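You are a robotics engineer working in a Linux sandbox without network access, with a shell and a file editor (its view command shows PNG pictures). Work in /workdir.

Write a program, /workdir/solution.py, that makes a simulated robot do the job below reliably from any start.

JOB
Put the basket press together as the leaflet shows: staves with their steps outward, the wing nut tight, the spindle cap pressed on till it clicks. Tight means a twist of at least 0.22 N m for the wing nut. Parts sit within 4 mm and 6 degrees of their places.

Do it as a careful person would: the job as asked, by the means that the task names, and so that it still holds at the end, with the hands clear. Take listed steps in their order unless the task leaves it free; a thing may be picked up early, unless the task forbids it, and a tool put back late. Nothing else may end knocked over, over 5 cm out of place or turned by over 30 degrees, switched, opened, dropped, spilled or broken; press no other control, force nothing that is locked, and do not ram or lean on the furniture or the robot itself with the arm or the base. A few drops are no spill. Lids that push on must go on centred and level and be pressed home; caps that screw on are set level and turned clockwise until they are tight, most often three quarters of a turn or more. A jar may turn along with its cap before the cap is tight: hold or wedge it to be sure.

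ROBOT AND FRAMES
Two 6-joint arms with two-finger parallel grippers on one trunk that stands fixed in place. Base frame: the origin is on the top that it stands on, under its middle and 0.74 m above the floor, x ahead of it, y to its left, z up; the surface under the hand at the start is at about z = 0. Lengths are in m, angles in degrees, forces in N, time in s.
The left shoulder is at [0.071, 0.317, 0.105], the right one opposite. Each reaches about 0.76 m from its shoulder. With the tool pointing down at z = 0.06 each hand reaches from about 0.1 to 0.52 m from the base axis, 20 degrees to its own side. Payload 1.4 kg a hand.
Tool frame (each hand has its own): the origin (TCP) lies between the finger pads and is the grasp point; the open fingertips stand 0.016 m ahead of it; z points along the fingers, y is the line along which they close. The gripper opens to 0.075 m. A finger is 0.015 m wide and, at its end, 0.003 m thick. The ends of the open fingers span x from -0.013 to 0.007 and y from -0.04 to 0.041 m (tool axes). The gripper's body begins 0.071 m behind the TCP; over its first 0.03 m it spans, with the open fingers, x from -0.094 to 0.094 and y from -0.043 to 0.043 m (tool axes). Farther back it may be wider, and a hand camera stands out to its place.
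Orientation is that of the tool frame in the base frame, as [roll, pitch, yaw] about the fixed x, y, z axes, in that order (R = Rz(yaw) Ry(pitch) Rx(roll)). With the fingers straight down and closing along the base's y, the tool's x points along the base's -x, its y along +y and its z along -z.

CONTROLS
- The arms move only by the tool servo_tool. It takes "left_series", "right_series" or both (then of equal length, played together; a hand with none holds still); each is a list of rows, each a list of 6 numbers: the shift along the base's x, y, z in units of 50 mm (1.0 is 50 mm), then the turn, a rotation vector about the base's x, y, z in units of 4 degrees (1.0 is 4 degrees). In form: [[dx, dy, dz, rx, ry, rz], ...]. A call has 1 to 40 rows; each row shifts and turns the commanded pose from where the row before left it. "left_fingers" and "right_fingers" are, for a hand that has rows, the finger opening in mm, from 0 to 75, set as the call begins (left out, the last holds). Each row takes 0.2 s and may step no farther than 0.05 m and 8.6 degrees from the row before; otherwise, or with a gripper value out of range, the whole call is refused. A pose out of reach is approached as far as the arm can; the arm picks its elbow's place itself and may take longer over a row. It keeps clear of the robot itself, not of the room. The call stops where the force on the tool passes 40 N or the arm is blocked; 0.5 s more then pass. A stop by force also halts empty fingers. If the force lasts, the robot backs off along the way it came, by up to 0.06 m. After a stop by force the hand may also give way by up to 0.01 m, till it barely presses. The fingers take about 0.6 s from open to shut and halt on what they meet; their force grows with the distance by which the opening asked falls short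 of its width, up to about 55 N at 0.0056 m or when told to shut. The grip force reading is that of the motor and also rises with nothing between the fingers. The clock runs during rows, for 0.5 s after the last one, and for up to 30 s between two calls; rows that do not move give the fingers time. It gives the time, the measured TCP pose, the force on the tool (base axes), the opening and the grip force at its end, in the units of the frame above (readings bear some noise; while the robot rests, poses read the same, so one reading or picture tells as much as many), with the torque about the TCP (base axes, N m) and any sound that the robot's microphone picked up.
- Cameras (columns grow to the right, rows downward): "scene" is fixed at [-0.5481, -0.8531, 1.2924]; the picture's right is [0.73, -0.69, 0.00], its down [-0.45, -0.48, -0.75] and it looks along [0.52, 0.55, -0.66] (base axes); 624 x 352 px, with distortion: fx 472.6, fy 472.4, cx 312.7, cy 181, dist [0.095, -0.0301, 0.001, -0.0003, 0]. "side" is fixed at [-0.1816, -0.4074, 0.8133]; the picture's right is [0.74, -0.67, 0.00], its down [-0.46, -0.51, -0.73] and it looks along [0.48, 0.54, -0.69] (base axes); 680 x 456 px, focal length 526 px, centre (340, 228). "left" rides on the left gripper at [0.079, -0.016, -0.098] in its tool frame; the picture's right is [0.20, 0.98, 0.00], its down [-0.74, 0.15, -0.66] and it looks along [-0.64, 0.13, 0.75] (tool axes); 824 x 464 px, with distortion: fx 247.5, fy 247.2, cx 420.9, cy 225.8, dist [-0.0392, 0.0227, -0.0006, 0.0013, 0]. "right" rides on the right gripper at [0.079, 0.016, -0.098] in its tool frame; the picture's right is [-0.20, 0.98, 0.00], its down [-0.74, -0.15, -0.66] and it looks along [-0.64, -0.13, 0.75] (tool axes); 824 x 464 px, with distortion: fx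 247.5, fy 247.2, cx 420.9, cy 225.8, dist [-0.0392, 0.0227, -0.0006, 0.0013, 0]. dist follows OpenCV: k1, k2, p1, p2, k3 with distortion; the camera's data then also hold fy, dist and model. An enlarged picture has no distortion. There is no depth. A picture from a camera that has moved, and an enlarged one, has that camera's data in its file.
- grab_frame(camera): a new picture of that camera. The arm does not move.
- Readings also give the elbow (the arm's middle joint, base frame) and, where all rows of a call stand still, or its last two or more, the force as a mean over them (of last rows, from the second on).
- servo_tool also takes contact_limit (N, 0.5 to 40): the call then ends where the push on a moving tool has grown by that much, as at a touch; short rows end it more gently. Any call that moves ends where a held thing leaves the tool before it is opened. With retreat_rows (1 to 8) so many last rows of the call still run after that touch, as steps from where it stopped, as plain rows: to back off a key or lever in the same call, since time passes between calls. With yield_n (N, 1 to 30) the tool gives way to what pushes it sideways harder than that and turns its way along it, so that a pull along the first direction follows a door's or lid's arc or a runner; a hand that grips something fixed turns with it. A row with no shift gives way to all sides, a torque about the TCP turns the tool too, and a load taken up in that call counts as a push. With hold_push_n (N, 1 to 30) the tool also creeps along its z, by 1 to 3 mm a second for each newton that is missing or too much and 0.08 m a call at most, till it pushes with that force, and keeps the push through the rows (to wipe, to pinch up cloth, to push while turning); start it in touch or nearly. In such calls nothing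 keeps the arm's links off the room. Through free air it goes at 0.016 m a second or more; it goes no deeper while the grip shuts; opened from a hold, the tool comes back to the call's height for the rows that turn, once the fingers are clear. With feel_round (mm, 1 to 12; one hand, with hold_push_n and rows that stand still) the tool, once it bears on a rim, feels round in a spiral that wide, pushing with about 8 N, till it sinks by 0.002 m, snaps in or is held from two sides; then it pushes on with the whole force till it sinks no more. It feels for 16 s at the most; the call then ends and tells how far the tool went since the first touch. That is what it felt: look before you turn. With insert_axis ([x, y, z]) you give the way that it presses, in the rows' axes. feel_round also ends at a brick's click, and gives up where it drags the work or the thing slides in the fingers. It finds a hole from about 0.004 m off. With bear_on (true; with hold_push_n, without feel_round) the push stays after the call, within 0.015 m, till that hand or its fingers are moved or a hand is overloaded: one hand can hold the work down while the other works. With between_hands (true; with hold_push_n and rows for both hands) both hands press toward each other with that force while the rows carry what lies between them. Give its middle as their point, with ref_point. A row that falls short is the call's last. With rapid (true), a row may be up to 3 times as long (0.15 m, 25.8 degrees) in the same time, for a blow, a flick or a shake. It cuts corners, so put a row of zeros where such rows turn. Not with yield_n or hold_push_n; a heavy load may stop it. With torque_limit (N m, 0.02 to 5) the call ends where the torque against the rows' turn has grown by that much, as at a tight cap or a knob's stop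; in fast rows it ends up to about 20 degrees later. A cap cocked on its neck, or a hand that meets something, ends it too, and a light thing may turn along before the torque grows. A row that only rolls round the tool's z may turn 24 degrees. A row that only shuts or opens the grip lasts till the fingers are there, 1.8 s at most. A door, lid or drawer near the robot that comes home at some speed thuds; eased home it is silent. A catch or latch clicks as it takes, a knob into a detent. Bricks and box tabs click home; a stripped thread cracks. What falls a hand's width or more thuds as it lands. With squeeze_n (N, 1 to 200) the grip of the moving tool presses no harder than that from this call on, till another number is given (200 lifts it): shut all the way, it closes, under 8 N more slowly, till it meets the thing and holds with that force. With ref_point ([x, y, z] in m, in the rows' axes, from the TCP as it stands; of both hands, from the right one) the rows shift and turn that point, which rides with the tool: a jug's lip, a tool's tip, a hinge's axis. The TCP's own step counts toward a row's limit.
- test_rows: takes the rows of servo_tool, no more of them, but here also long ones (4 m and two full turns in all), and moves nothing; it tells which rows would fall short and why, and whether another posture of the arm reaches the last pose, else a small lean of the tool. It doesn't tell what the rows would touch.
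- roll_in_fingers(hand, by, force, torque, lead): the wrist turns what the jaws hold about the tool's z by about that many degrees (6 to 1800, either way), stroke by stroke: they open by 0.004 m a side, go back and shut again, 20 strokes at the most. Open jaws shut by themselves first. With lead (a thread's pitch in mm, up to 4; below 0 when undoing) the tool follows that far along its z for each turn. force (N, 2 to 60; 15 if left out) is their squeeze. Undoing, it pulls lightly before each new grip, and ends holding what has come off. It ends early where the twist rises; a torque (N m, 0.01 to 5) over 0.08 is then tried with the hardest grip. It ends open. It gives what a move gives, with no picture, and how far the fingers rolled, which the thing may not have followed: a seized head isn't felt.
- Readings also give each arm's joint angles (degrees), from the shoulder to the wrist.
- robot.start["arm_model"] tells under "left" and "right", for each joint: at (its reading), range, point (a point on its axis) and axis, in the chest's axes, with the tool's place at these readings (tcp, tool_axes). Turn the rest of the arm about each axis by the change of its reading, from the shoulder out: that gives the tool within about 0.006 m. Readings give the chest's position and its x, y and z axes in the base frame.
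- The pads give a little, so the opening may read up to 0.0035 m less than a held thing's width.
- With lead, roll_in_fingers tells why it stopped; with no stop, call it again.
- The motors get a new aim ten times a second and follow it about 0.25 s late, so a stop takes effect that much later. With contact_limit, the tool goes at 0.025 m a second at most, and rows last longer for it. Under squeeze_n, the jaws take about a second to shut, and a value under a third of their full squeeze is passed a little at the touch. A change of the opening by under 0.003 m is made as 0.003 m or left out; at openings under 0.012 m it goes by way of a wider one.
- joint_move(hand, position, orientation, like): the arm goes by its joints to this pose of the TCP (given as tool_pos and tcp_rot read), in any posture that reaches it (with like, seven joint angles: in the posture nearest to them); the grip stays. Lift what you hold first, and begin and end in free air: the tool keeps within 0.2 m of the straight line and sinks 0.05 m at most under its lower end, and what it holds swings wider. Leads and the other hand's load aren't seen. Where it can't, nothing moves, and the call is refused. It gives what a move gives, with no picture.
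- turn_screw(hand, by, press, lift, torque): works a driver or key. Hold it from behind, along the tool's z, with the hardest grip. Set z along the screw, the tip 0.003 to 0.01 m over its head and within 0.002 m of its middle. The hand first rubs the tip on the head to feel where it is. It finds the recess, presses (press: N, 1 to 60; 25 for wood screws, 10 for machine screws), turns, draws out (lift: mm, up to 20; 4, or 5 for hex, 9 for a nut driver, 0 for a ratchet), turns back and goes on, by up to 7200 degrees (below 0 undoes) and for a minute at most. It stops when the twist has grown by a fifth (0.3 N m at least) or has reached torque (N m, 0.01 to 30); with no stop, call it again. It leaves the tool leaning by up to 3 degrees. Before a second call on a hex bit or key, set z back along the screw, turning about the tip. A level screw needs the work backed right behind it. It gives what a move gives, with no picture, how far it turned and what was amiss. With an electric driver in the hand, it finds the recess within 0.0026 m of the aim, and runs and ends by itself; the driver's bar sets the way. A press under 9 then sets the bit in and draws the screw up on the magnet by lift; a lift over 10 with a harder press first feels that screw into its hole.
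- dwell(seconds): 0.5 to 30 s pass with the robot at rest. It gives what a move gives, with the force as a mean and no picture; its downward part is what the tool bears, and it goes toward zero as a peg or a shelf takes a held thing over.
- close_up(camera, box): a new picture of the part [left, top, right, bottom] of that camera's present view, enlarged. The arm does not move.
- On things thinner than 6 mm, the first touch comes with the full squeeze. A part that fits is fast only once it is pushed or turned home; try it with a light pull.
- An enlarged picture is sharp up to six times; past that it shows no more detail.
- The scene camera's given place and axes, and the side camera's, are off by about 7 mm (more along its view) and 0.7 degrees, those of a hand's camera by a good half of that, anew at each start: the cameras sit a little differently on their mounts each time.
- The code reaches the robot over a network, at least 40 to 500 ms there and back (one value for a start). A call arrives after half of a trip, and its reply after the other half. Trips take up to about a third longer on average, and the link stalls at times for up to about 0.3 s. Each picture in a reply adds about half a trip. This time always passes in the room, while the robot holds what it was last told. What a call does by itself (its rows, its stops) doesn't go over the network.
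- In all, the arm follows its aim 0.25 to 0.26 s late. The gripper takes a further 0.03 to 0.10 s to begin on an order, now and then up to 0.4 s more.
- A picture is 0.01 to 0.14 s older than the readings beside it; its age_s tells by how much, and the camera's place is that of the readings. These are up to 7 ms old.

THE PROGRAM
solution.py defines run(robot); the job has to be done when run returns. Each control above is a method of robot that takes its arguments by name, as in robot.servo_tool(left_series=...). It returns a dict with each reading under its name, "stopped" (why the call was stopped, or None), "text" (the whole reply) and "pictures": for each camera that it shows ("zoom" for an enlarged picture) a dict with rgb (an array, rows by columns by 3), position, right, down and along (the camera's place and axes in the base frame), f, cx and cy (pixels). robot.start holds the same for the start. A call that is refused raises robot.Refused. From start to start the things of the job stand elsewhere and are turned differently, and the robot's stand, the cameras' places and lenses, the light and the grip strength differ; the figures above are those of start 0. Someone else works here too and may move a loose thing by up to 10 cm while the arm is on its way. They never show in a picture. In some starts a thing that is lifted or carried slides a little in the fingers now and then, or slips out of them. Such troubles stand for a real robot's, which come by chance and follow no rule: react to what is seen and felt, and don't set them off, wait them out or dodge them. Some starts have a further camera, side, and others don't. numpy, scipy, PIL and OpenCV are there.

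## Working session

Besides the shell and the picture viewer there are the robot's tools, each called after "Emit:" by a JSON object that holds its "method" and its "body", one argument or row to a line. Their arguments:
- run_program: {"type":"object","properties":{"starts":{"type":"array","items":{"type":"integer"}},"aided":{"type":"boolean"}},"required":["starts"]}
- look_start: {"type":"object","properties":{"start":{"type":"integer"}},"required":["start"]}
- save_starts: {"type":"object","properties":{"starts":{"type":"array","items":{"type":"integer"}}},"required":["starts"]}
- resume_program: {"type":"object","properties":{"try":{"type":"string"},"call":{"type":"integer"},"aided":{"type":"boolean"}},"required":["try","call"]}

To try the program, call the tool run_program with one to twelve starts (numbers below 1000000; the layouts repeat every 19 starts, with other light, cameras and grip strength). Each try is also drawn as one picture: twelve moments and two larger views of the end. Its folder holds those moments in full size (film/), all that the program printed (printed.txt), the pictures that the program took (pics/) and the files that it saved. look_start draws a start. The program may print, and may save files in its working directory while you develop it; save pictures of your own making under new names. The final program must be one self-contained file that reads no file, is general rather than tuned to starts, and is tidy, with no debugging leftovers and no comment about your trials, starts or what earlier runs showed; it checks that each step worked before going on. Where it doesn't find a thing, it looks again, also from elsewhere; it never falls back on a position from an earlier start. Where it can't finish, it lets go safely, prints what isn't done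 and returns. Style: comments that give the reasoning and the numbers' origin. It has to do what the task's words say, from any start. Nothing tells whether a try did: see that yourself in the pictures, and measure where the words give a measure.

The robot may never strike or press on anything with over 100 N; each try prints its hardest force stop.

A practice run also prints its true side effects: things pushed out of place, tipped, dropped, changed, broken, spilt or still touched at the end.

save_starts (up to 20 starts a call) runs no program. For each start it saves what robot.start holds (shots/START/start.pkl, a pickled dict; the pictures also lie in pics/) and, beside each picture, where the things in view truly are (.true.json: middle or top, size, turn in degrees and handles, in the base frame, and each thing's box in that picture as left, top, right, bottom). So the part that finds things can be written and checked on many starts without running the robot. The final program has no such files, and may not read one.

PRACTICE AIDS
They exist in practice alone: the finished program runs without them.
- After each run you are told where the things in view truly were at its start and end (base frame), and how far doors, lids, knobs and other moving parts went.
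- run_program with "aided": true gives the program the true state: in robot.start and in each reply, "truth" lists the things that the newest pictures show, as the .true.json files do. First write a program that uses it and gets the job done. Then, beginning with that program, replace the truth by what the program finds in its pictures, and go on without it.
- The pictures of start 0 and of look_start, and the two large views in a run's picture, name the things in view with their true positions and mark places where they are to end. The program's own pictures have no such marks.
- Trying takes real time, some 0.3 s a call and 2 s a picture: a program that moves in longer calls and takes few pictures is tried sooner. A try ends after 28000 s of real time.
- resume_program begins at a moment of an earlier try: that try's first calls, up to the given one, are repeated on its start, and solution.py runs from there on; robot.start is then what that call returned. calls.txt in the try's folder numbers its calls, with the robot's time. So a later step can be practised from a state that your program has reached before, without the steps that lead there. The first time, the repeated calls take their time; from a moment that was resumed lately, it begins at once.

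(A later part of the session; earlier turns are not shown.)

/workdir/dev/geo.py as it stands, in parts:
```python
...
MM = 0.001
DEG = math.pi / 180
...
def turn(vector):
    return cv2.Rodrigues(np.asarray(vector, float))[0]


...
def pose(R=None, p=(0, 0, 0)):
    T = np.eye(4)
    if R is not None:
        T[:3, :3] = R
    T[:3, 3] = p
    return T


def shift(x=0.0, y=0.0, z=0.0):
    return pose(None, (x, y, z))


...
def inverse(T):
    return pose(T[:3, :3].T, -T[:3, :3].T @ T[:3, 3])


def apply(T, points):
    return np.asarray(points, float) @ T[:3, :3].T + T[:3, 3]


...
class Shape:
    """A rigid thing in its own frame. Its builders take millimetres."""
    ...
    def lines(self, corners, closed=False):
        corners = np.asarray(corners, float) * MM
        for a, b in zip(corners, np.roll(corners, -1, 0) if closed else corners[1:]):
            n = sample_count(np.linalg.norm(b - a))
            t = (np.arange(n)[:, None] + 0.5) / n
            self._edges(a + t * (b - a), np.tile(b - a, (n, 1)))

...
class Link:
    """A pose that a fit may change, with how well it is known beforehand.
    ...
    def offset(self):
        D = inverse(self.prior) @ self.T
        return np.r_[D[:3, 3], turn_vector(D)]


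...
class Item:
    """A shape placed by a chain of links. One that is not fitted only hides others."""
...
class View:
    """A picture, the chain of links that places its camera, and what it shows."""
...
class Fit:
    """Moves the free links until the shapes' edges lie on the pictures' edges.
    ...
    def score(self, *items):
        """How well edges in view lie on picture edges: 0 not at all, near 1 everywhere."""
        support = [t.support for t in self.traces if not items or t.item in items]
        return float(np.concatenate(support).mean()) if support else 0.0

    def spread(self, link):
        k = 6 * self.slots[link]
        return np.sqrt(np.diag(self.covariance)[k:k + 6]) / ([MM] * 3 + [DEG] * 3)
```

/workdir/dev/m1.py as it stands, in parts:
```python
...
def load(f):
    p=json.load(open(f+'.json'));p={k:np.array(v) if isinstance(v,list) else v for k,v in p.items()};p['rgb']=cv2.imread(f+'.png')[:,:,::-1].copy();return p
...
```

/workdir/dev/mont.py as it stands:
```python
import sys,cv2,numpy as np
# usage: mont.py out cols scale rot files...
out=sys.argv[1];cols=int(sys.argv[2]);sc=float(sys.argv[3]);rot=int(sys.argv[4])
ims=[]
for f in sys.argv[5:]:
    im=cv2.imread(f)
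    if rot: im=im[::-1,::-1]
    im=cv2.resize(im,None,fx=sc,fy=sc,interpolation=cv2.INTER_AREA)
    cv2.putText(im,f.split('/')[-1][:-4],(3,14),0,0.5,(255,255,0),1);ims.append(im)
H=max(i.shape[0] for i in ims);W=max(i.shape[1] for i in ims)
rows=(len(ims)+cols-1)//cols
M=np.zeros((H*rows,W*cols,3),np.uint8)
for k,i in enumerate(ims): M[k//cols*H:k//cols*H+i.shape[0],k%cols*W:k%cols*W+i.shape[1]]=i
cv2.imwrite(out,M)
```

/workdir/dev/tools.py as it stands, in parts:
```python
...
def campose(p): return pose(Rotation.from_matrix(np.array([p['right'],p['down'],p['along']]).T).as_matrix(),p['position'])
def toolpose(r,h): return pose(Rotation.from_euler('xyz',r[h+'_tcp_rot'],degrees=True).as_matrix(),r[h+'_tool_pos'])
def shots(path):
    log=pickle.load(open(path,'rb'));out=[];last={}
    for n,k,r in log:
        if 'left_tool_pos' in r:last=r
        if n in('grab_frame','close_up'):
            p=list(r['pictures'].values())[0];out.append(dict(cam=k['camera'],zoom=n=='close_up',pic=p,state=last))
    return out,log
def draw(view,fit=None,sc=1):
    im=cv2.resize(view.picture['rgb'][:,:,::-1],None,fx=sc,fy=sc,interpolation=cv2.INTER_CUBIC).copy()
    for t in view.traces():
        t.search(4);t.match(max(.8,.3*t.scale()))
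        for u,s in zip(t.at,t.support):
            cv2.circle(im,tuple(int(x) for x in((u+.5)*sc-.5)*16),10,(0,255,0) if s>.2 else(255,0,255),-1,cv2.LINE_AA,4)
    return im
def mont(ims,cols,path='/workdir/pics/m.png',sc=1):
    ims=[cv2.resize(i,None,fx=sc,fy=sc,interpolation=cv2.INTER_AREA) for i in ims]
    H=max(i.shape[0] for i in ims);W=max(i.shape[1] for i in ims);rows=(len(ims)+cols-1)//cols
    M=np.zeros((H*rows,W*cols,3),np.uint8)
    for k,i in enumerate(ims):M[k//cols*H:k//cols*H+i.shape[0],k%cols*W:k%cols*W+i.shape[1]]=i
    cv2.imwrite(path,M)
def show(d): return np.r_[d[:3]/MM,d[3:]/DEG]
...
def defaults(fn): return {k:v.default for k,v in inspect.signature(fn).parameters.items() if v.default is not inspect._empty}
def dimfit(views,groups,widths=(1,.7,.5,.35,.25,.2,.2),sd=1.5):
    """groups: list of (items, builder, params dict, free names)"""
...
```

View /workdir/start0/pics/000_side.png

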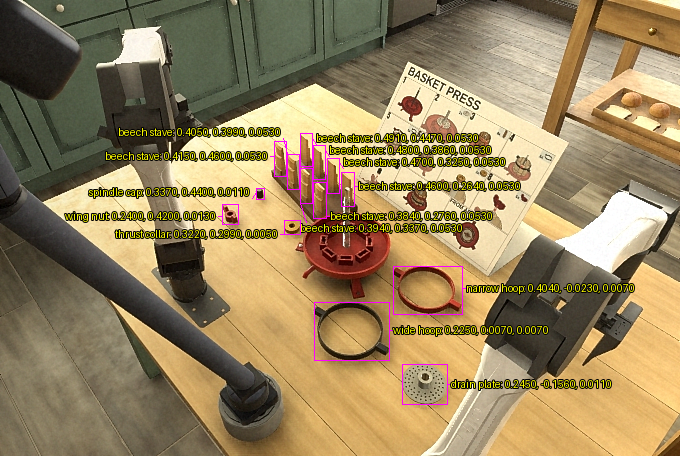

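View /workdir/start0/pics/000_scene.png

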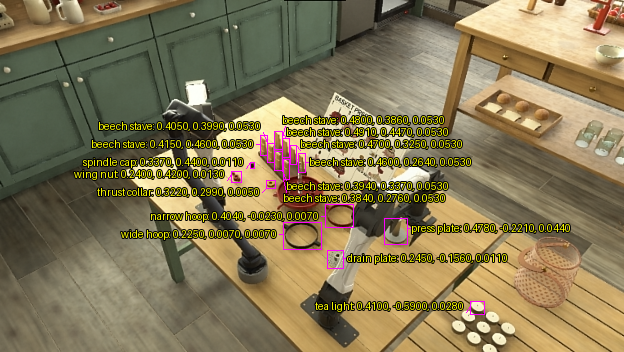

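```bash
cd /workdir; ls pics runs/006_start9 runs/006_start9/pics | head -150 | tr '\n' ' '; python -c "
import json;d=json.load(open('shots/0/pics/000_side.true.json'))
for t in (d if isinstance(d,list) else d['things']): print(t)
" | cut -c1-260
```

```text
pics: m.png scene_0.png scene_1.png side_0.png side_1.png  runs/006_start9: calls.txt film film.png log.pkl pics printed.txt solution.py  runs/006_start9/pics: 000_left.json 000_left.png 000_right.json 000_right.png 000_scene.json 000_scene.png 000_side.json 000_side.png 005_right.json 005_right.png 006_zoom.json 006_zoom.png 008_right.json 008_right.png 009_zoom.json 009_zoom.png 012_right.json 012_right.png 013_zoom.json 013_zoom.png 015_right.json 015_right.png 016_zoom.json 016_zoom.png 019_right.json 019_right.png 020_zoom.json 020_zoom.png 023_right.json 023_right.png 025_zoom.json 025_zoom.png 027_right.json 027_right.png 028_zoom.json 028_zoom.png 034_left.json 034_left.png 035_zoom.json 035_zoom.png 037_left.json 037_left.png 038_zoom.json 038_zoom.png 041_left.json 041_left.png 042_zoom.json 042_zoom.png 045_left.json 045_left.png 046_zoom.json 046_zoom.png 048_left.json 048_left.png 049_zoom.json 049_zoom.png 051_left.json 051_left.png 052_zoom.json 052_zoom.png 055_left.json 055_left.png 056_zoom.json 056_zoom.png 058_left.json 058_left.png 059_zoom.json 059_zoom.png 062_left.json 062_left.png 063_zoom.json 063_zoom.png 066_left.json 066_left.png 067_zoom.json 067_zoom.png 069_zoom.json 069_zoom.png 071_left.json 071_left.png 072_zoom.json 072_zoom.png 073_zoom.json 073_zoom.png 076_left.json 076_left.png 077_zoom.json 077_zoom.png 078_zoom.json 078_zoom.png 079_zoom.json 079_zoom.png 083_left.json 083_left.png 084_zoom.json 084_zoom.png 085_right.json 085_right.png 086_zoom.json 086_zoom.png 088_left.json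 088_left.png 089_zoom.json 089_zoom.png 090_right.json 090_right.png 091_zoom.json 091_zoom.png 094_left.json 094_left.png 095_zoom.json 095_zoom.png 096_right.json 096_right.png 097_zoom.json 097_zoom.png 099_left.json 099_left.png 100_zoom.json 100_zoom.png 101_right.json 101_right.png 102_zoom.json 102_zoom.png {'name': 'drain plate', 'centre': [0.245, -0.156, 0.011], 'size': [0.073, 0.073, 0.022], 'yaw': -74.0, 'tilt': 0, 'foot_top_z': [0.0, 0.022], 'box': [402, 364, 447, 404]}
{'name': 'beech stave', 'centre': [0.415, 0.46, 0.053], 'size': [0.031, 0.016, 0.095], 'yaw': 80.0, 'tilt': 1, 'foot_top_z': [0.006, 0.101], 'box': [274, 141, 286, 176]}
{'name': 'beech stave', 'centre': [0.405, 0.399, 0.053], 'size': [0.031, 0.016, 0.095], 'yaw': 80.0, 'tilt': 1, 'foot_top_z': [0.006, 0.101], 'box': [287, 154, 299, 189]}
{'name': 'beech stave', 'centre': [0.394, 0.337, 0.053], 'size': [0.031, 0.016, 0.095], 'yaw': 80.0, 'tilt': 1, 'foot_top_z': [0.006, 0.101], 'box': [300, 168, 312, 203]}
{'name': 'beech stave', 'centre': [0.384, 0.276, 0.053], 'size': [0.031, 0.016, 0.095], 'yaw': 80.0, 'tilt': 1, 'foot_top_z': [0.006, 0.101], 'box': [313, 182, 326, 218]}
{'name': 'beech stave', 'centre': [0.491, 0.447, 0.053], 'size': [0.031, 0.016, 0.095], 'yaw': -100.0, 'tilt': 1, 'foot_top_z': [0.006, 0.101], 'box': [300, 133, 312, 166]}
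{'name': 'beech stave', 'centre': [0.48, 0.386, 0.053], 'size': [0.031, 0.016, 0.095], 'yaw': -100.0, 'tilt': 1, 'foot_top_z': [0.006, 0.101], 'box': [313, 145, 325, 179]}
{'name': 'beech stave', 'centre': [0.47, 0.325, 0.053], 'size': [0.031, 0.016, 0.095], 'yaw': -100.0, 'tilt': 1, 'foot_top_z': [0.006, 0.101], 'box': [327, 158, 339, 193]}
{'name': 'beech stave', 'centre': [0.46, 0.264, 0.053], 'size': [0.031, 0.016, 0.095], 'yaw': -100.0, 'tilt': 1, 'foot_top_z': [0.006, 0.101], 'box': [341, 172, 354, 206]}
{'name': 'wide hoop', 'centre': [0.225, 0.007, 0.007], 'size': [0.163, 0.119, 0.014], 'yaw': -78.0, 'tilt': 0, 'foot_top_z': [0.0, 0.014], 'box': [314, 302, 389, 360]}
{'name': 'narrow hoop', 'centre': [0.404, -0.023, 0.007], 'size': [0.154, 0.11, 0.014], 'yaw': -82.0, 'tilt': 0, 'foot_top_z': [0.0, 0.014], 'box': [393, 266, 462, 314]}
{'name': 'press plate', 'centre': [0.478, -0.221, 0.044], 'size': [0.077, 0.077, 0.088], 'yaw': -120.0, 'tilt': 0, 'foot_top_z': [0.0, 0.088]}
{'name': 'thrust collar', 'centre': [0.322, 0.299, 0.005], 'size': [0.033, 0.033, 0.01], 'yaw': -67.0, 'tilt': 0, 'foot_top_z': [0.0, 0.01], 'box': [284, 220, 300, 234]}
{'name': 'wing nut', 'centre': [0.24, 0.42, 0.013], 'size': [0.058, 0.024, 0.025], 'yaw': -96.0, 'tilt': 0, 'foot_top_z': [0.0, 0.025], 'box': [222, 204, 238, 224]}
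{'name': 'spindle cap', 'centre': [0.337, 0.44, 0.011], 'size': [0.018, 0.018, 0.021], 'yaw': -69.0, 'tilt': 0, 'foot_top_z': [0.0, 0.021], 'box': [256, 188, 264, 199]}
{'name': 'tea light', 'centre': [0.41, -0.59, 0.028], 'size': [0.038, 0.038, 0.015], 'yaw': 114.0, 'tilt': 0, 'foot_top_z': [0.02, 0.035]}
```

```bash
cd /workdir; python -c "
import pickle,numpy as np
np.set_printoptions(precision=4,suppress=True,linewidth=170)
for s in (0,5):
  st=pickle.load(open(f'shots/{s}/start.pkl','rb'))
  print(st.keys())
  for h in ('left','right'):
    m=st['arm_model'][h]
    print(h,{k:np.array(v) for k,v in m.items()})
    print(st[h+'_joint angles'],st[h+'_tool_pos'],st[h+'_tcp_rot'])
" | head -70; cat dev/f5.py | head -70
```

```text
dict_keys(['stopped', 'text', 'time_s', 'left_tool_pos', 'left_tcp_rot', 'left_force', 'left_ft_torque', 'left_gripper_width', 'left_grasp_force', 'left_joint angles', 'left_elbow', 'right_tool_pos', 'right_tcp_rot', 'right_force', 'right_ft_torque', 'right_gripper_width', 'right_grasp_force', 'right_joint angles', 'right_elbow', 'chest position', 'chest axes', 'pictures', 'arm_model'])
left {'at': array([-57.34,   2.26,   0.  ,  97.13,  80.  ,  90.37, -56.92]), 'range': array([[-148.,  173.],
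       [ -88.,  118.],
       [   0.,    0.],
       [   2.,  175.],
       [ -88.,   88.],
       [   2.,  178.],
       [-118.,  118.]]), 'point': array([[ 0.06  ,  0.3   , -0.0409],
       [ 0.0708,  0.3168,  0.    ],
       [ 0.0708,  0.3168,  0.    ],
       [ 0.0764,  0.3256,  0.2638],
       [ 0.2122,  0.5374,  0.283 ],
       [ 0.2339,  0.5713,  0.2094],
       [ 0.2126,  0.5385,  0.1737]]), 'axis': array([[ 0.    ,  0.    , -1.    ],
       [-0.8419,  0.5396,  0.    ],
       [ 0.    ,  0.    ,  0.    ],
       [-0.8419,  0.5396,  0.    ],
       [-0.8419,  0.5396,  0.    ],
       [ 0.5396,  0.8419,  0.0105],
       [-0.0003, -0.0123,  0.9999]]), 'slides': array([False, False, False, False, False, False, False]), 'tcp': array([0.1686, 0.5397, 0.0427]), 'tool_axes': array([[-1.    , -0.0074, -0.0004],
       [-0.0074,  0.9999,  0.0123],
       [ 0.0003,  0.0123, -0.9999]])}
[-57.3, 2.3, 0.0, 97.1, 80.0, 90.4, -56.9] [0.1686, 0.5396, 0.1477] [179.3, 0.0, -179.6]
right {'at': array([ 0.44, 26.34,  0.  , 73.79, 81.51, 89.62,  0.86]), 'range': array([[-148.,  173.],
       [ -88.,  118.],
       [   0.,    0.],
       [   2.,  175.],
       [ -88.,   88.],
       [   2.,  178.],
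       [-118.,  118.]]), 'point': array([[ 0.06  , -0.3   , -0.0409],
       [ 0.08  , -0.2998,  0.    ],
       [ 0.08  , -0.2998,  0.    ],
       [ 0.1971, -0.2989,  0.2366],
       [ 0.4489, -0.297 ,  0.2526],
       [ 0.4862, -0.2967,  0.1775],
       [ 0.4457, -0.2968,  0.1433]]), 'axis': array([[ 0.    ,  0.    ,  1.    ],
       [-0.0077,  1.    ,  0.    ],
       [ 0.    ,  0.    ,  0.    ],
       [-0.0077,  1.    ,  0.    ],
       [-0.0077,  1.    ,  0.    ],
       [-0.9996, -0.0077,  0.0286],
       [-0.0287,  0.0063, -0.9996]]), 'slides': array([False, False, False, False, False, False, False]), 'tcp': array([ 0.398 , -0.2957,  0.0137]), 'tool_axes': array([[-0.9996,  0.0073,  0.0287],
       [ 0.0075,  1.    ,  0.0061],
       [-0.0287,  0.0063, -0.9996]])}
[0.4, 26.3, 0.0, 73.8, 81.5, 89.6, 0.9] [0.3979, -0.2956, 0.1189] [179.6, -1.6, 179.6]
dict_keys(['stopped', 'text', 'time_s', 'left_tool_pos', 'left_tcp_rot', 'left_force', 'left_ft_torque', 'left_gripper_width', 'left_grasp_force', 'left_joint angles', 'left_elbow', 'right_tool_pos', 'right_tcp_rot', 'right_force', 'right_ft_torque', 'right_gripper_width', 'right_grasp_force', 'right_joint angles', 'right_elbow', 'chest position', 'chest axes', 'pictures', 'arm_model'])
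left {'at': array([-62.08,  21.3 ,   0.  ,  82.05,  75.77,  90.46, -61.77]), 'range': array([[-148.,  173.],
       [ -88.,  118.],
       [   0.,    0.],
       [   2.,  175.],
       [ -88.,   88.],
       [   2.,  178.],
       [-118.,  118.]]), 'point': array([[ 0.06  ,  0.3   , -0.0409],
       [ 0.0694,  0.3177,  0.    ],
       [ 0.0694,  0.3177,  0.    ],
       [ 0.1143,  0.4024,  0.246 ],
       [ 0.2324,  0.6253,  0.2478],
       [ 0.2514,  0.6612,  0.1744],
       [ 0.2329,  0.6269,  0.1385]]), 'axis': array([[ 0.    ,  0.    , -1.    ],
       [-0.8836,  0.4683,  0.    ],
       [ 0.    ,  0.    ,  0.    ],
       [-0.8836,  0.4683,  0.    ],
       [-0.8836,  0.4683,  0.    ],
       [ 0.4682,  0.8835,  0.0155],
       [-0.0001, -0.0174,  0.9998]]), 'slides': array([False, False, False, False, False, False, False]), 'tcp': array([0.1889, 0.6289, 0.0075]), 'tool_axes': array([[-1.    , -0.0055, -0.0002],
       [-0.0055,  0.9998,  0.0174],
       [ 0.0001,  0.0174, -0.9998]])}
[-62.1, 21.3, 0.0, 82.0, 75.8, 90.5, -61.8] [0.1889, 0.6289, 0.1126] [179.0, 0.0, -179.7]
right {'at': array([ 0.5 , 26.26,  0.  , 73.88, 81.73, 89.56,  0.68]), 'range': array([[-148.,  173.],
       [ -88.,  118.],
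from tools import *
import lib0
from scipy.optimize import least_squares
V,IT,ST,rack,press,PP,FN=pickle.load(open('/tmp/f4.pkl','rb'))
st=pickle.load(open('shots/9/start.pkl','rb'))
for h in('left','right'):
    K=lib0.Kin(st,h);D=[]
    for vs,hand,g in V:
        if g[0]['cam']!=h:continue
        s=g[0]['state'];q=K.ik(hand.prior,lib0.joints(s,h))[0];D.append((q,hand.prior,hand.T))
        qt=K.ik(hand.T,q)[0];print(np.degrees(q),np.degrees(qt-q))
    def grav(q):
        T,P,A=K.fk(q,True);g=np.array([0,0,-9.81])
        pts=[(1,(P[1]+P[2])/2,1.2),(2,(P[2]+P[3])/2,.9),(3,P[4],.45),(4,P[5],.4),(5,apply(T,[-.04,0,-.09]),.7)]
        return np.array([sum(A[i]@np.cross(c-P[i],m*g) for j,c,m in pts if j>=i) for i in range(6)])
    def res(x,mode):
        r=[]
        for q,Tr,Tt in D:
            dq=x[:6]*DEG
            if mode>=1: dq=dq+x[12:18]*DEG*grav(q)
            T=K.fk(q+dq)@pose(turn(x[9:12]*DEG),x[6:9]*MM)
            if mode>=2: T=pose(turn(x[21:24]*DEG),x[18:21]*MM)@T
            r.append(show(gap(T,Tt))*[1,1,1,3,3,3])
        return np.r_[np.concatenate(r),x*.02]
    for mode in(0,1,2):
        o=least_squares(res,np.zeros(24),args=(mode,));r=o.fun[:-24].reshape(-1,6)/[1,1,1,3,3,3]
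        print(h,mode,'rms',np.sqrt((r**2).mean(0)));print(o.x.reshape(-1,6))
        if mode==1:print(r)
```

```bash
cd /workdir; python -c "
import pickle
for s in range(19):
  if s==13: continue
  st=pickle.load(open(f'shots/{s}/start.pkl','rb'));print(s,st['chest position'],st['arm_model']['left']['point'][0],st['arm_model']['right']['point'][0],list(st['pictures']), st['pictures']['left']['rgb'].shape, round(st['pictures']['left']['f'],1))
"; python dev/mont.py pics/m.png 2 1 0 runs/006_start9/pics/{084,089,095,100}_zoom.png runs/006_start9/pics/{083_left,085_right}.png
```

```text
0 [-0.0003, -0.0001, 0.105] [0.06, 0.3, -0.0409] [0.06, -0.3, -0.0409] ['scene', 'right', 'left', 'side'] (464, 824, 3) 247.5
1 [0.0001, -0.0, 0.1049] [0.06, 0.3, -0.0409] [0.06, -0.3, -0.0409] ['scene', 'right', 'left', 'side'] (464, 824, 3) 247.5
2 [0.0, 0.0, 0.1051] [0.06, 0.3, -0.0409] [0.06, -0.3, -0.0409] ['scene', 'right', 'left', 'side'] (464, 824, 3) 247.5
3 [0.0001, 0.0001, 0.1049] [0.06, 0.3, -0.0409] [0.06, -0.3, -0.0409] ['scene', 'right', 'left', 'side'] (464, 824, 3) 247.5
4 [0.0, -0.0, 0.1051] [0.06, 0.3, -0.0409] [0.06, -0.3, -0.0409] ['scene', 'right', 'left', 'side'] (464, 824, 3) 247.5
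5 [0.0001, 0.0001, 0.105] [0.06, 0.3, -0.0409] [0.06, -0.3, -0.0409] ['scene', 'right', 'left', 'side'] (464, 824, 3) 247.5
6 [0.0, 0.0, 0.105] [0.06, 0.3, -0.0409] [0.06, -0.3, -0.0409] ['scene', 'right', 'left', 'side'] (464, 824, 3) 247.5
7 [0.0, 0.0001, 0.1049] [0.06, 0.3, -0.0409] [0.06, -0.3, -0.0409] ['scene', 'right', 'left', 'side'] (464, 824, 3) 247.5
8 [-0.0001, -0.0, 0.105] [0.06, 0.3, -0.0409] [0.06, -0.3, -0.0409] ['scene', 'right', 'left', 'side'] (464, 824, 3) 247.5
9 [-0.0, -0.0, 0.1051] [0.06, 0.3, -0.0409] [0.06, -0.3, -0.0409] ['scene', 'right', 'left', 'side'] (464, 824, 3) 247.5
10 [-0.0001, 0.0001, 0.1049] [0.06, 0.3, -0.0409] [0.06, -0.3, -0.0409] ['scene', 'right', 'left', 'side'] (464, 824, 3) 247.5
11 [-0.0001, -0.0, 0.105] [0.06, 0.3, -0.0409] [0.06, -0.3, -0.0409] ['scene', 'right', 'left', 'side'] (464, 824, 3) 247.5
12 [0.0001, 0.0001, 0.105] [0.06, 0.3, -0.0409] [0.06, -0.3, -0.0409] ['scene', 'right', 'left', 'side'] (464, 824, 3) 247.5
14 [0.0, -0.0001, 0.105] [0.06, 0.3, -0.0409] [0.06, -0.3, -0.0409] ['scene', 'right', 'left', 'side'] (464, 824, 3) 247.5
15 [-0.0001, 0.0001, 0.1051] [0.06, 0.3, -0.0409] [0.06, -0.3, -0.0409] ['scene', 'right', 'left', 'side'] (464, 824, 3) 247.5
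16 [0.0001, 0.0001, 0.105] [0.06, 0.3, -0.0409] [0.06, -0.3, -0.0409] ['scene', 'right', 'left', 'side'] (464, 824, 3) 247.5
17 [-0.0001, 0.0001, 0.1049] [0.06, 0.3, -0.0409] [0.06, -0.3, -0.0409] ['scene', 'right', 'left', 'side'] (464, 824, 3) 247.5
18 [0.0001, 0.0001, 0.105] [0.06, 0.3, -0.0409] [0.06, -0.3, -0.0409] ['scene', 'right', 'left', 'side'] (464, 824, 3) 247.5
```

View /workdir/pics/m.png

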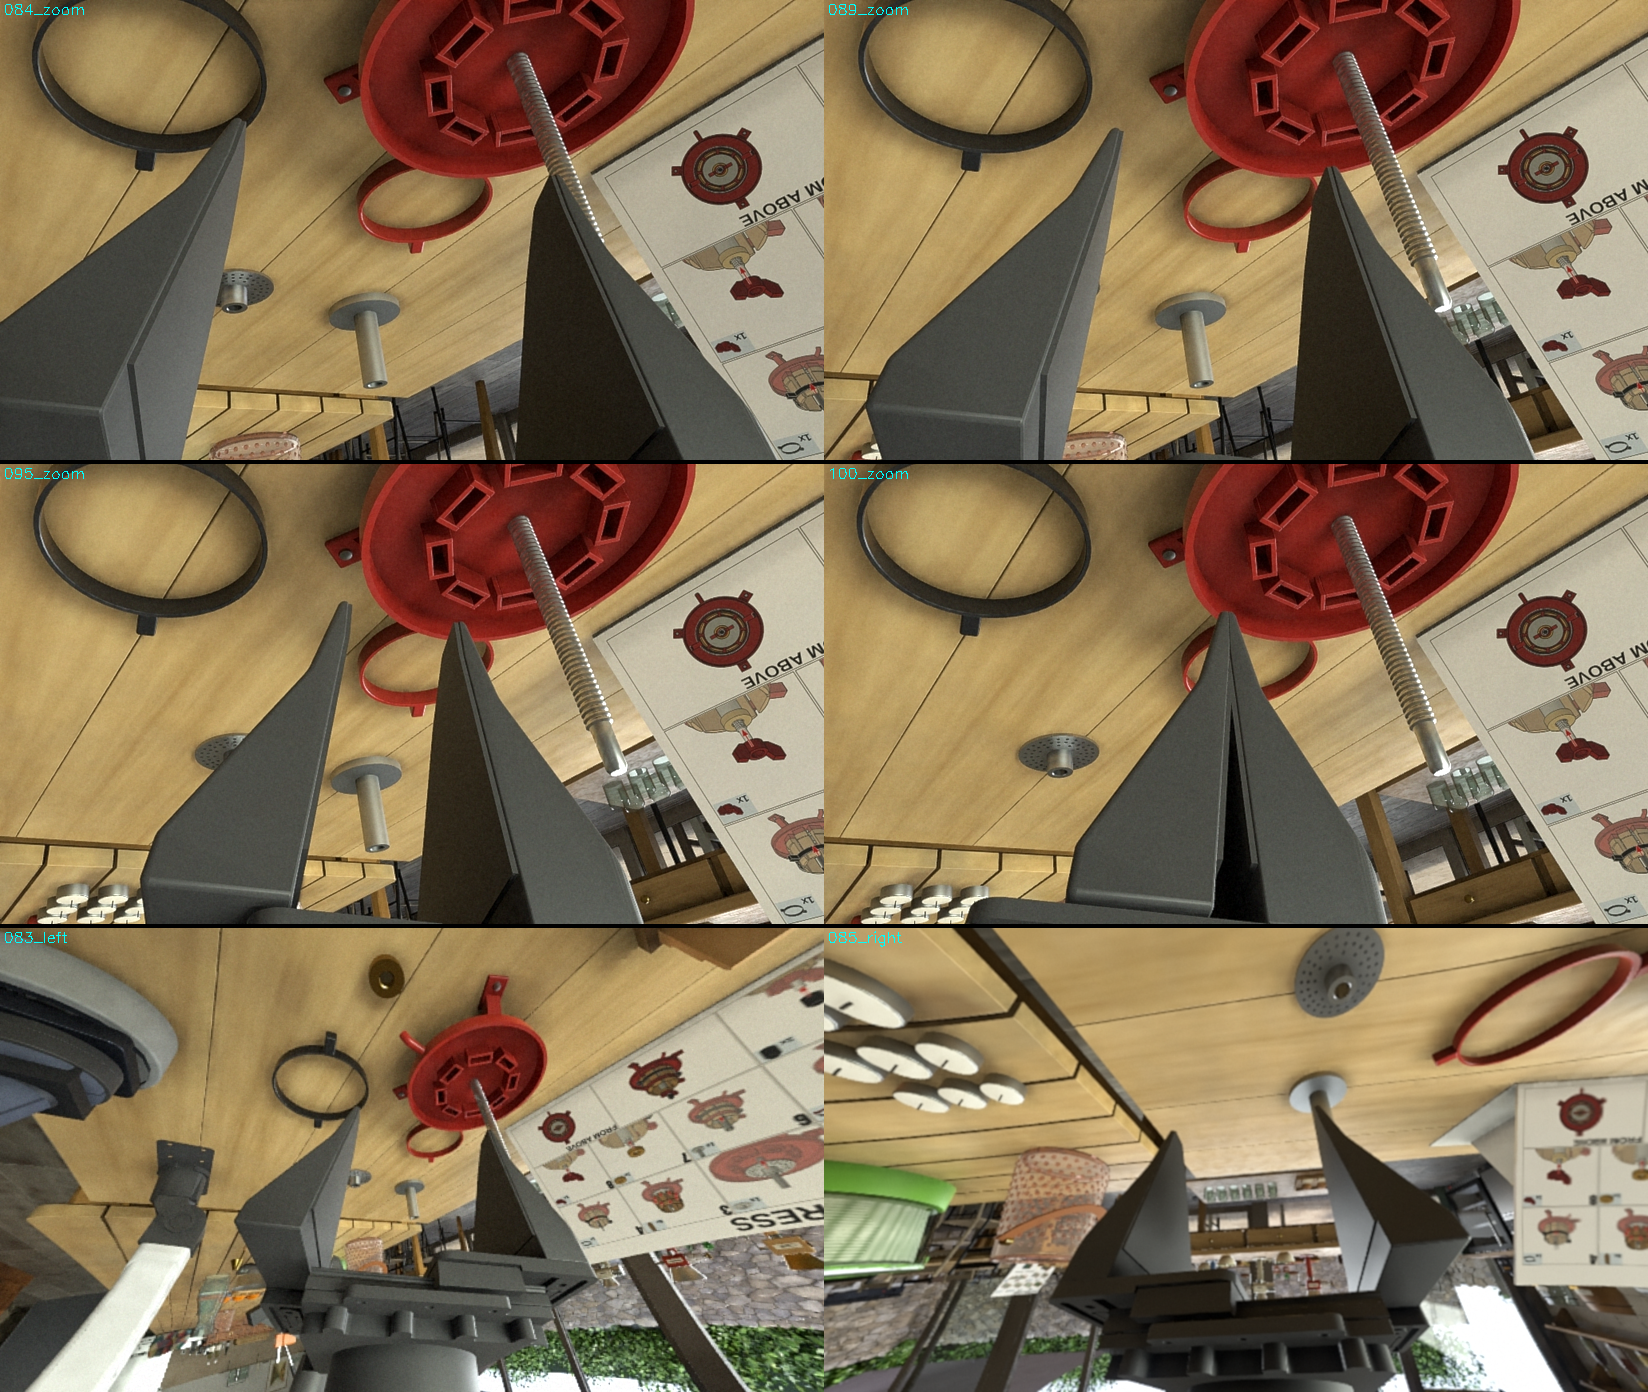

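```bash
cd /workdir; cat > dev/g1.py <<'EOF'
from tools import *
from scipy.optimize import least_squares
S,log=shots('runs/006_start9/log.pkl')
Z=[s for s in S if s['zoom']][-8:]
L=[s for s in Z if s['cam']=='left']
pts={'tip':[(0,-1,241,121),(1,-1,293,129),(2,-1,347,139),(3,-1,398,148),(0,1,556,175),(1,1,507,167),(2,1,457,159)],
'knee':[(0,-1,183,186),(1,-1,240,197),(2,-1,311,207),(3,-1,374,211),(0,1,603,242),(1,1,555,244),(2,1,496,233),(3,1,433,224)],
'padend':[(0,-1,134,362),(1,-1,220,374),(0,1,662,430),(1,1,590,418),(2,1,514,412)],
'oc1':[(1,-1,69,354),(2,-1,156,372),(3,-1,255,374),(1,1,678,383),(2,1,613,376),(3,1,536,367)],
'oc2':[(1,-1,42,402),(2,-1,141,408),(3,-1,245,416)],
'ic':[(0,-1,101,408),(1,-1,198,419),(2,-1,298,429),(3,-1,392,433)],
'far1':[(0,1,534,210),(1,1,489,200),(2,1,442,193)]}
names=list(pts)
def res(x):
    r=[];D=pose(turn(x[3:6]*DEG),x[:3]*MM)
    for j,n in enumerate(names):
        P=x[6+3*j:9+3*j]
        for i,side,u,v in pts[n]:
            s=L[i];w=s['state']['left_gripper_width'];M=inverse(toolpose(s['state'],'left'))@campose(s['pic'])
            X=np.array([P[0],side*(P[1]+w*500),P[2]])*MM
            l=apply(inverse(D@M),X);p=s['pic'];r+=[p['cx']+p['f']*l[0]/l[2]-u,p['cy']+p['f']*l[1]/l[2]-v]
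    return np.r_[r,x[:3]/3*2,x[3:6]/.4*2]
o=least_squares(res,np.r_[np.zeros(6),np.tile([7,3,-20],len(names))])
print(o.x[:6]);[print(n,o.x[6+3*j:9+3*j]) for j,n in enumerate(names)];print(np.abs(o.fun).max(),[s['state']['left_gripper_width'] for s in L])
ims=[cv2.resize(s['pic']['rgb'][100:464,130:700,::-1],None,fx=1.5,fy=1.5,interpolation=cv2.INTER_CUBIC) for s in Z if s['cam']=='right']
mont([np.clip(i*1.4,0,255).astype(np.uint8) for i in ims],2)
EOF
python dev/g1.py
```

```text
[ 0.   -1.21  0.   -1.9  -0.    0.72]
tip [ 7.95 -0.45 13.57]
knee [ 6.01  6.   -8.47]
padend [  4.65   3.01 -48.24]
oc1 [ -2.03  25.61 -39.26]
oc2 [  6.77  24.01 -54.49]
ic [  7.49   4.25 -55.8 ]
far1 [-9.87  2.64 22.57]
19.498616213038986 [0.0751, 0.0499, 0.0249, 0.0]
```

View /workdir/pics/m.png

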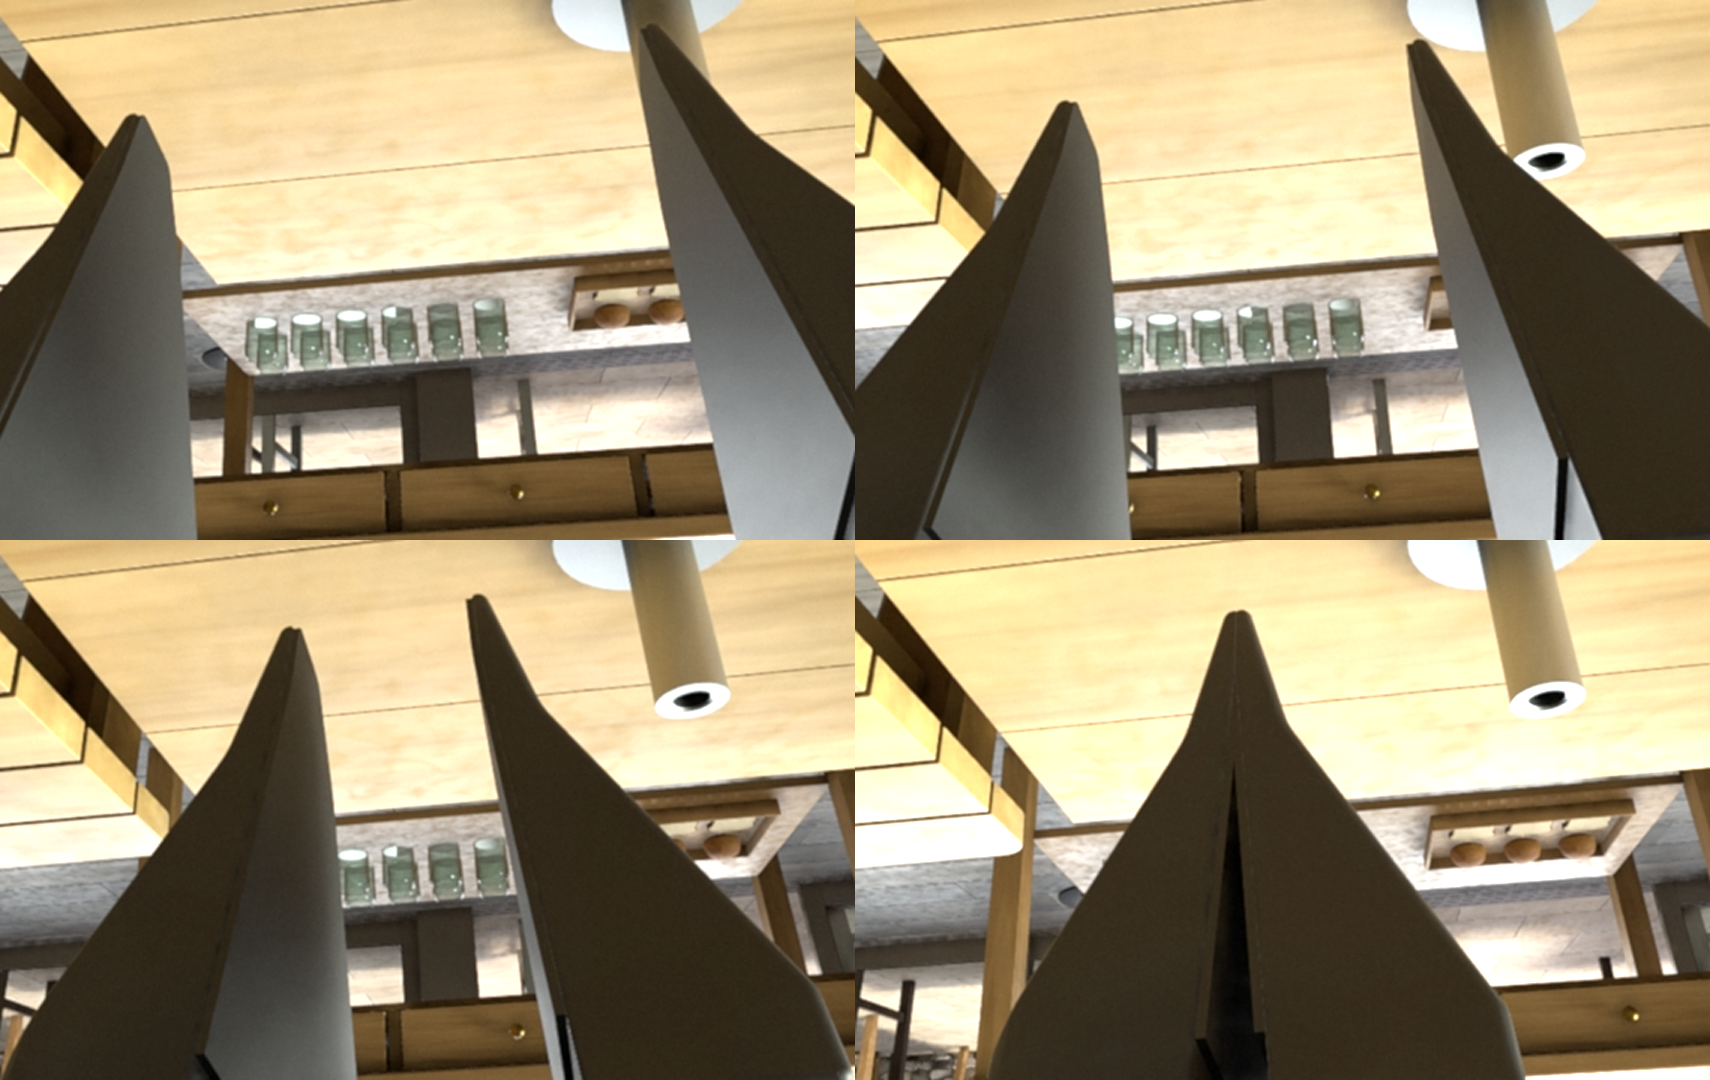

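```bash
cd /workdir; cat > dev/g2.py <<'EOF'
from tools import *
import geo
def fin(side):
    def f(x0=7.5,ay0=-.7,z0=13,by0=1.6,bx1=6.5,by1=5.7,bz1=-8.5,bx2=6.5,by2=22,ax1=6,ay1=2.6,cx=-8,cz=16,cy=-.7):
        s=Shape()
        old=geo.sample_count
        for a,b,n in(((x0,ay0,z0),(ax1,ay1,-45),38),((x0,by0,z0),(bx1,by1,bz1),14),((bx1,by1,bz1),(bx2,by2,-42),25),((x0,ay0,z0+.3),(x0,by0,z0+.3),3)):
            geo.sample_count=lambda l:n
            s.lines([np.array(a)*[1,side,1],np.array(b)*[1,side,1]])
        geo.sample_count=old
        return s
    return f
S,log=shots('runs/006_start9/log.pkl')
Z=[s for s in S if s['zoom']][-8:]
P=defaults(fin(1));V=[];I={1:[],-1:[]};M={}
def add(pic,state,h,key):
    w=state[h+'_gripper_width']
    nom=inverse(toolpose(state,h))@campose(pic)
    if key not in M: M[key]=(Link(pose(None,(0,0,0)),(3,3,3,.3,.3,.3)))
    its=[Item(fin(1)(**P),Link(shift(0,w/2,0))),Item(fin(1)(**P),Link(np.diag([1,-1,1,1.])@shift(0,w/2,0)))]
    its[1].chain=(Link(np.diag([1,-1,1,1.])@shift(0,w/2,0)),)
    I[1]+=its
    c=nom[:3,3]
    V.append(View(pic,(Link(shift(*c)),M[key],Link(shift(*-c)@nom)),its))
for s in Z[:4]: add(s['pic'],s['state'],s['cam'],(9,s['cam']))
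nz=len(V)
for k in range(19):
    if k==13: continue
    st=pickle.load(open(f'shots/{k}/start.pkl','rb'))
    for h in('left','right'): add(st['pictures'][h],st,h,(k,h))
for key in M:
    vs=[v for v in V if v.chain[1] is M[key]];best=None
    for d in [(0,0,0)]+[tuple(np.eye(3)[i]*s*3*MM) for i in range(3) for s in(1,-1)]:
        M[key].T=shift(*d);f=Fit(vs,(3,2,1,.5,.3))
        if best is None or f.score()>best[0]:best=(f.score(),M[key].T.copy())
    M[key].T=best[1]
for it in range(2):
    f=dimfit(V,[(I[1],fin(1),P,['x0','ay0','z0','by0','bx1','by1','bz1','bx2','by2','ax1','ay1'])],sd=3)
O=np.array([show(m.offset()) for m in M.values()])
for (k,m),o in zip(M.items(),O): print(k,o,round(f.score(*[i for v in V if v.chain[1] is m for i in v.items]),2),f.spread(m))
print(O.mean(0),O.std(0))
mont([draw(v) for v in V[:4]]+[draw(v) for v in V[4:6]],2)
EOF
python dev/g2.py
```

```text
f x0=5.61(0.55), ay0=-0.40(0.14), z0=14.42(0.65), by0=2.79(0.16), bx1=5.45(0.53), by1=7.63(0.18), bz1=-11.60(0.64), bx2=5.90(0.55), by2=20.03(0.36), ax1=5.47(0.53), ay1=3.16(0.15)
f x0=5.46(0.55), ay0=-0.37(0.14), z0=14.42(0.65), by0=2.81(0.16), bx1=5.33(0.53), by1=7.65(0.18), bz1=-11.71(0.64), bx2=5.80(0.55), by2=20.00(0.36), ax1=5.36(0.53), ay1=3.16(0.15)
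(9, 'left') [ 3.12 -4.29 -7.43 -0.4  -0.17 -0.5 ] 0.68 [0.22 0.29 0.32 0.1  0.13 0.11]
(9, 'right') [-2.58 -0.28  1.56 -0.04  0.02 -0.07] 0.72 [0.19 0.25 0.29 0.09 0.12 0.11]
(0, 'left') [-0.32 -0.87  3.8  -0.13  0.1  -0.02] 0.71 [0.38 0.51 0.69 0.19 0.22 0.21]
(0, 'right') [-2.63 -1.49 -2.42 -0.13 -0.09  0.12] 0.75 [0.4  0.53 0.73 0.19 0.23 0.21]
(1, 'left') [-0.59  0.8  -2.65  0.18 -0.09 -0.16] 0.67 [0.42 0.54 0.77 0.2  0.23 0.22]
(1, 'right') [-1.37 -1.96 -2.82 -0.35  0.11  0.3 ] 0.72 [0.39 0.53 0.73 0.2  0.22 0.21]
(2, 'left') [ 0.77 -0.11  3.33  0.08 -0.   -0.05] 0.68 [0.42 0.53 0.75 0.19 0.23 0.22]
(2, 'right') [-2.44  0.81  1.06 -0.05  0.11 -0.31] 0.75 [0.37 0.5  0.69 0.19 0.22 0.21]
(3, 'left') [ 4.36  0.69 -0.61  0.02  0.19 -0.09] 0.63 [0.46 0.56 0.79 0.2  0.23 0.23]
(3, 'right') [ 1.9  -1.07  0.62 -0.   -0.17  0.  ] 0.64 [0.41 0.54 0.75 0.19 0.23 0.22]
(4, 'left') [ 1.92 -1.23  5.65 -0.18  0.04  0.08] 0.72 [0.38 0.5  0.67 0.18 0.22 0.21]
(4, 'right') [ 2.94 -0.28  1.99  0.08  0.03  0.02] 0.76 [0.38 0.52 0.69 0.19 0.23 0.22]
(5, 'left') [ 3.37 -3.05 -2.51  0.02  0.07 -0.07] 0.73 [0.42 0.54 0.75 0.19 0.23 0.22]
(5, 'right') [-0.72  3.22 -1.49  0.13  0.14 -0.18] 0.71 [0.4  0.52 0.74 0.19 0.22 0.21]
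(6, 'left') [-0.61 -1.96 -4.27  0.2  -0.1  -0.07] 0.69 [0.43 0.54 0.82 0.2  0.23 0.22]
(6, 'right') [-1.53  1.9   1.04  0.12  0.13  0.11] 0.65 [0.4  0.51 0.73 0.19 0.22 0.21]
(7, 'left') [ 7.43  0.88 -0.84  0.04  0.12 -0.11] 0.76 [0.41 0.55 0.74 0.19 0.23 0.22]
(7, 'right') [ 3.6   1.42 -4.32 -0.04 -0.15 -0.01] 0.79 [0.42 0.55 0.77 0.2  0.23 0.22]
(8, 'left') [-0.26  3.33  0.43 -0.1   0.01 -0.02] 0.68 [0.39 0.53 0.72 0.19 0.22 0.22]
(8, 'right') [ 5.8  -1.3  -1.04  0.34  0.2  -0.13] 0.73 [0.41 0.55 0.74 0.19 0.23 0.22]
(10, 'left') [-1.8  -0.77 -4.53  0.02  0.03  0.02] 0.67 [0.42 0.54 0.79 0.2  0.23 0.21]
(10, 'right') [-2.49 -1.32  3.01 -0.03 -0.1  -0.  ] 0.75 [0.35 0.5  0.66 0.19 0.21 0.21]
(11, 'left') [ 2.53 -2.22 -3.32 -0.1   0.05 -0.05] 0.68 [0.44 0.55 0.77 0.2  0.23 0.22]
(11, 'right') [-2.54 -0.97 -1.32 -0.45 -0.02  0.03] 0.76 [0.38 0.52 0.71 0.19 0.22 0.21]
(12, 'left') [-2.49 -0.65  3.93  0.02 -0.03  0.23] 0.68 [0.39 0.5  0.7  0.19 0.23 0.21]
(12, 'right') [-4.68  1.46  6.18 -0.28 -0.12 -0.05] 0.76 [0.34 0.46 0.63 0.18 0.21 0.2 ]
(14, 'left') [-1.69 -2.78  4.03 -0.11  0.31 -0.  ] 0.65 [0.39 0.5  0.69 0.19 0.22 0.21]
(14, 'right') [ 4.64  2.38 -3.02  0.19  0.02 -0.16] 0.77 [0.43 0.55 0.76 0.2  0.23 0.22]
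(15, 'left') [-2.83 -2.31 -0.31  0.01 -0.16 -0.16] 0.67 [0.4  0.51 0.74 0.2  0.22 0.21]
(15, 'right') [-3.2   3.33  2.32 -0.11 -0.16  0.02] 0.69 [0.37 0.49 0.7  0.19 0.22 0.21]
(16, 'left') [-0.67 -1.39 -0.04  0.17  0.1  -0.04] 0.66 [0.42 0.52 0.75 0.19 0.23 0.22]
(16, 'right') [-3.16  1.7   2.74  0.01 -0.13 -0.14] 0.64 [0.37 0.49 0.7  0.19 0.22 0.21]
(17, 'left') [ 1.72 -0.35 -0.86 -0.02  0.02  0.01] 0.77 [0.39 0.53 0.72 0.19 0.22 0.22]
(17, 'right') [ 1.7   1.58 -5.34  0.1  -0.04 -0.14] 0.3 [0.48 0.61 1.   0.24 0.26 0.24]
(18, 'left') [-4.7  -1.27  6.5  -0.01 -0.    0.05] 0.65 [0.4  0.49 0.71 0.19 0.22 0.21]
(18, 'right') [-2.    3.58  0.46 -0.17 -0.25 -0.12] 0.74 [0.39 0.5  0.71 0.19 0.22 0.21]
[ 0.01 -0.13 -0.01 -0.03 -0.   -0.05] [2.98 1.93 3.32 0.17 0.12 0.14]
```

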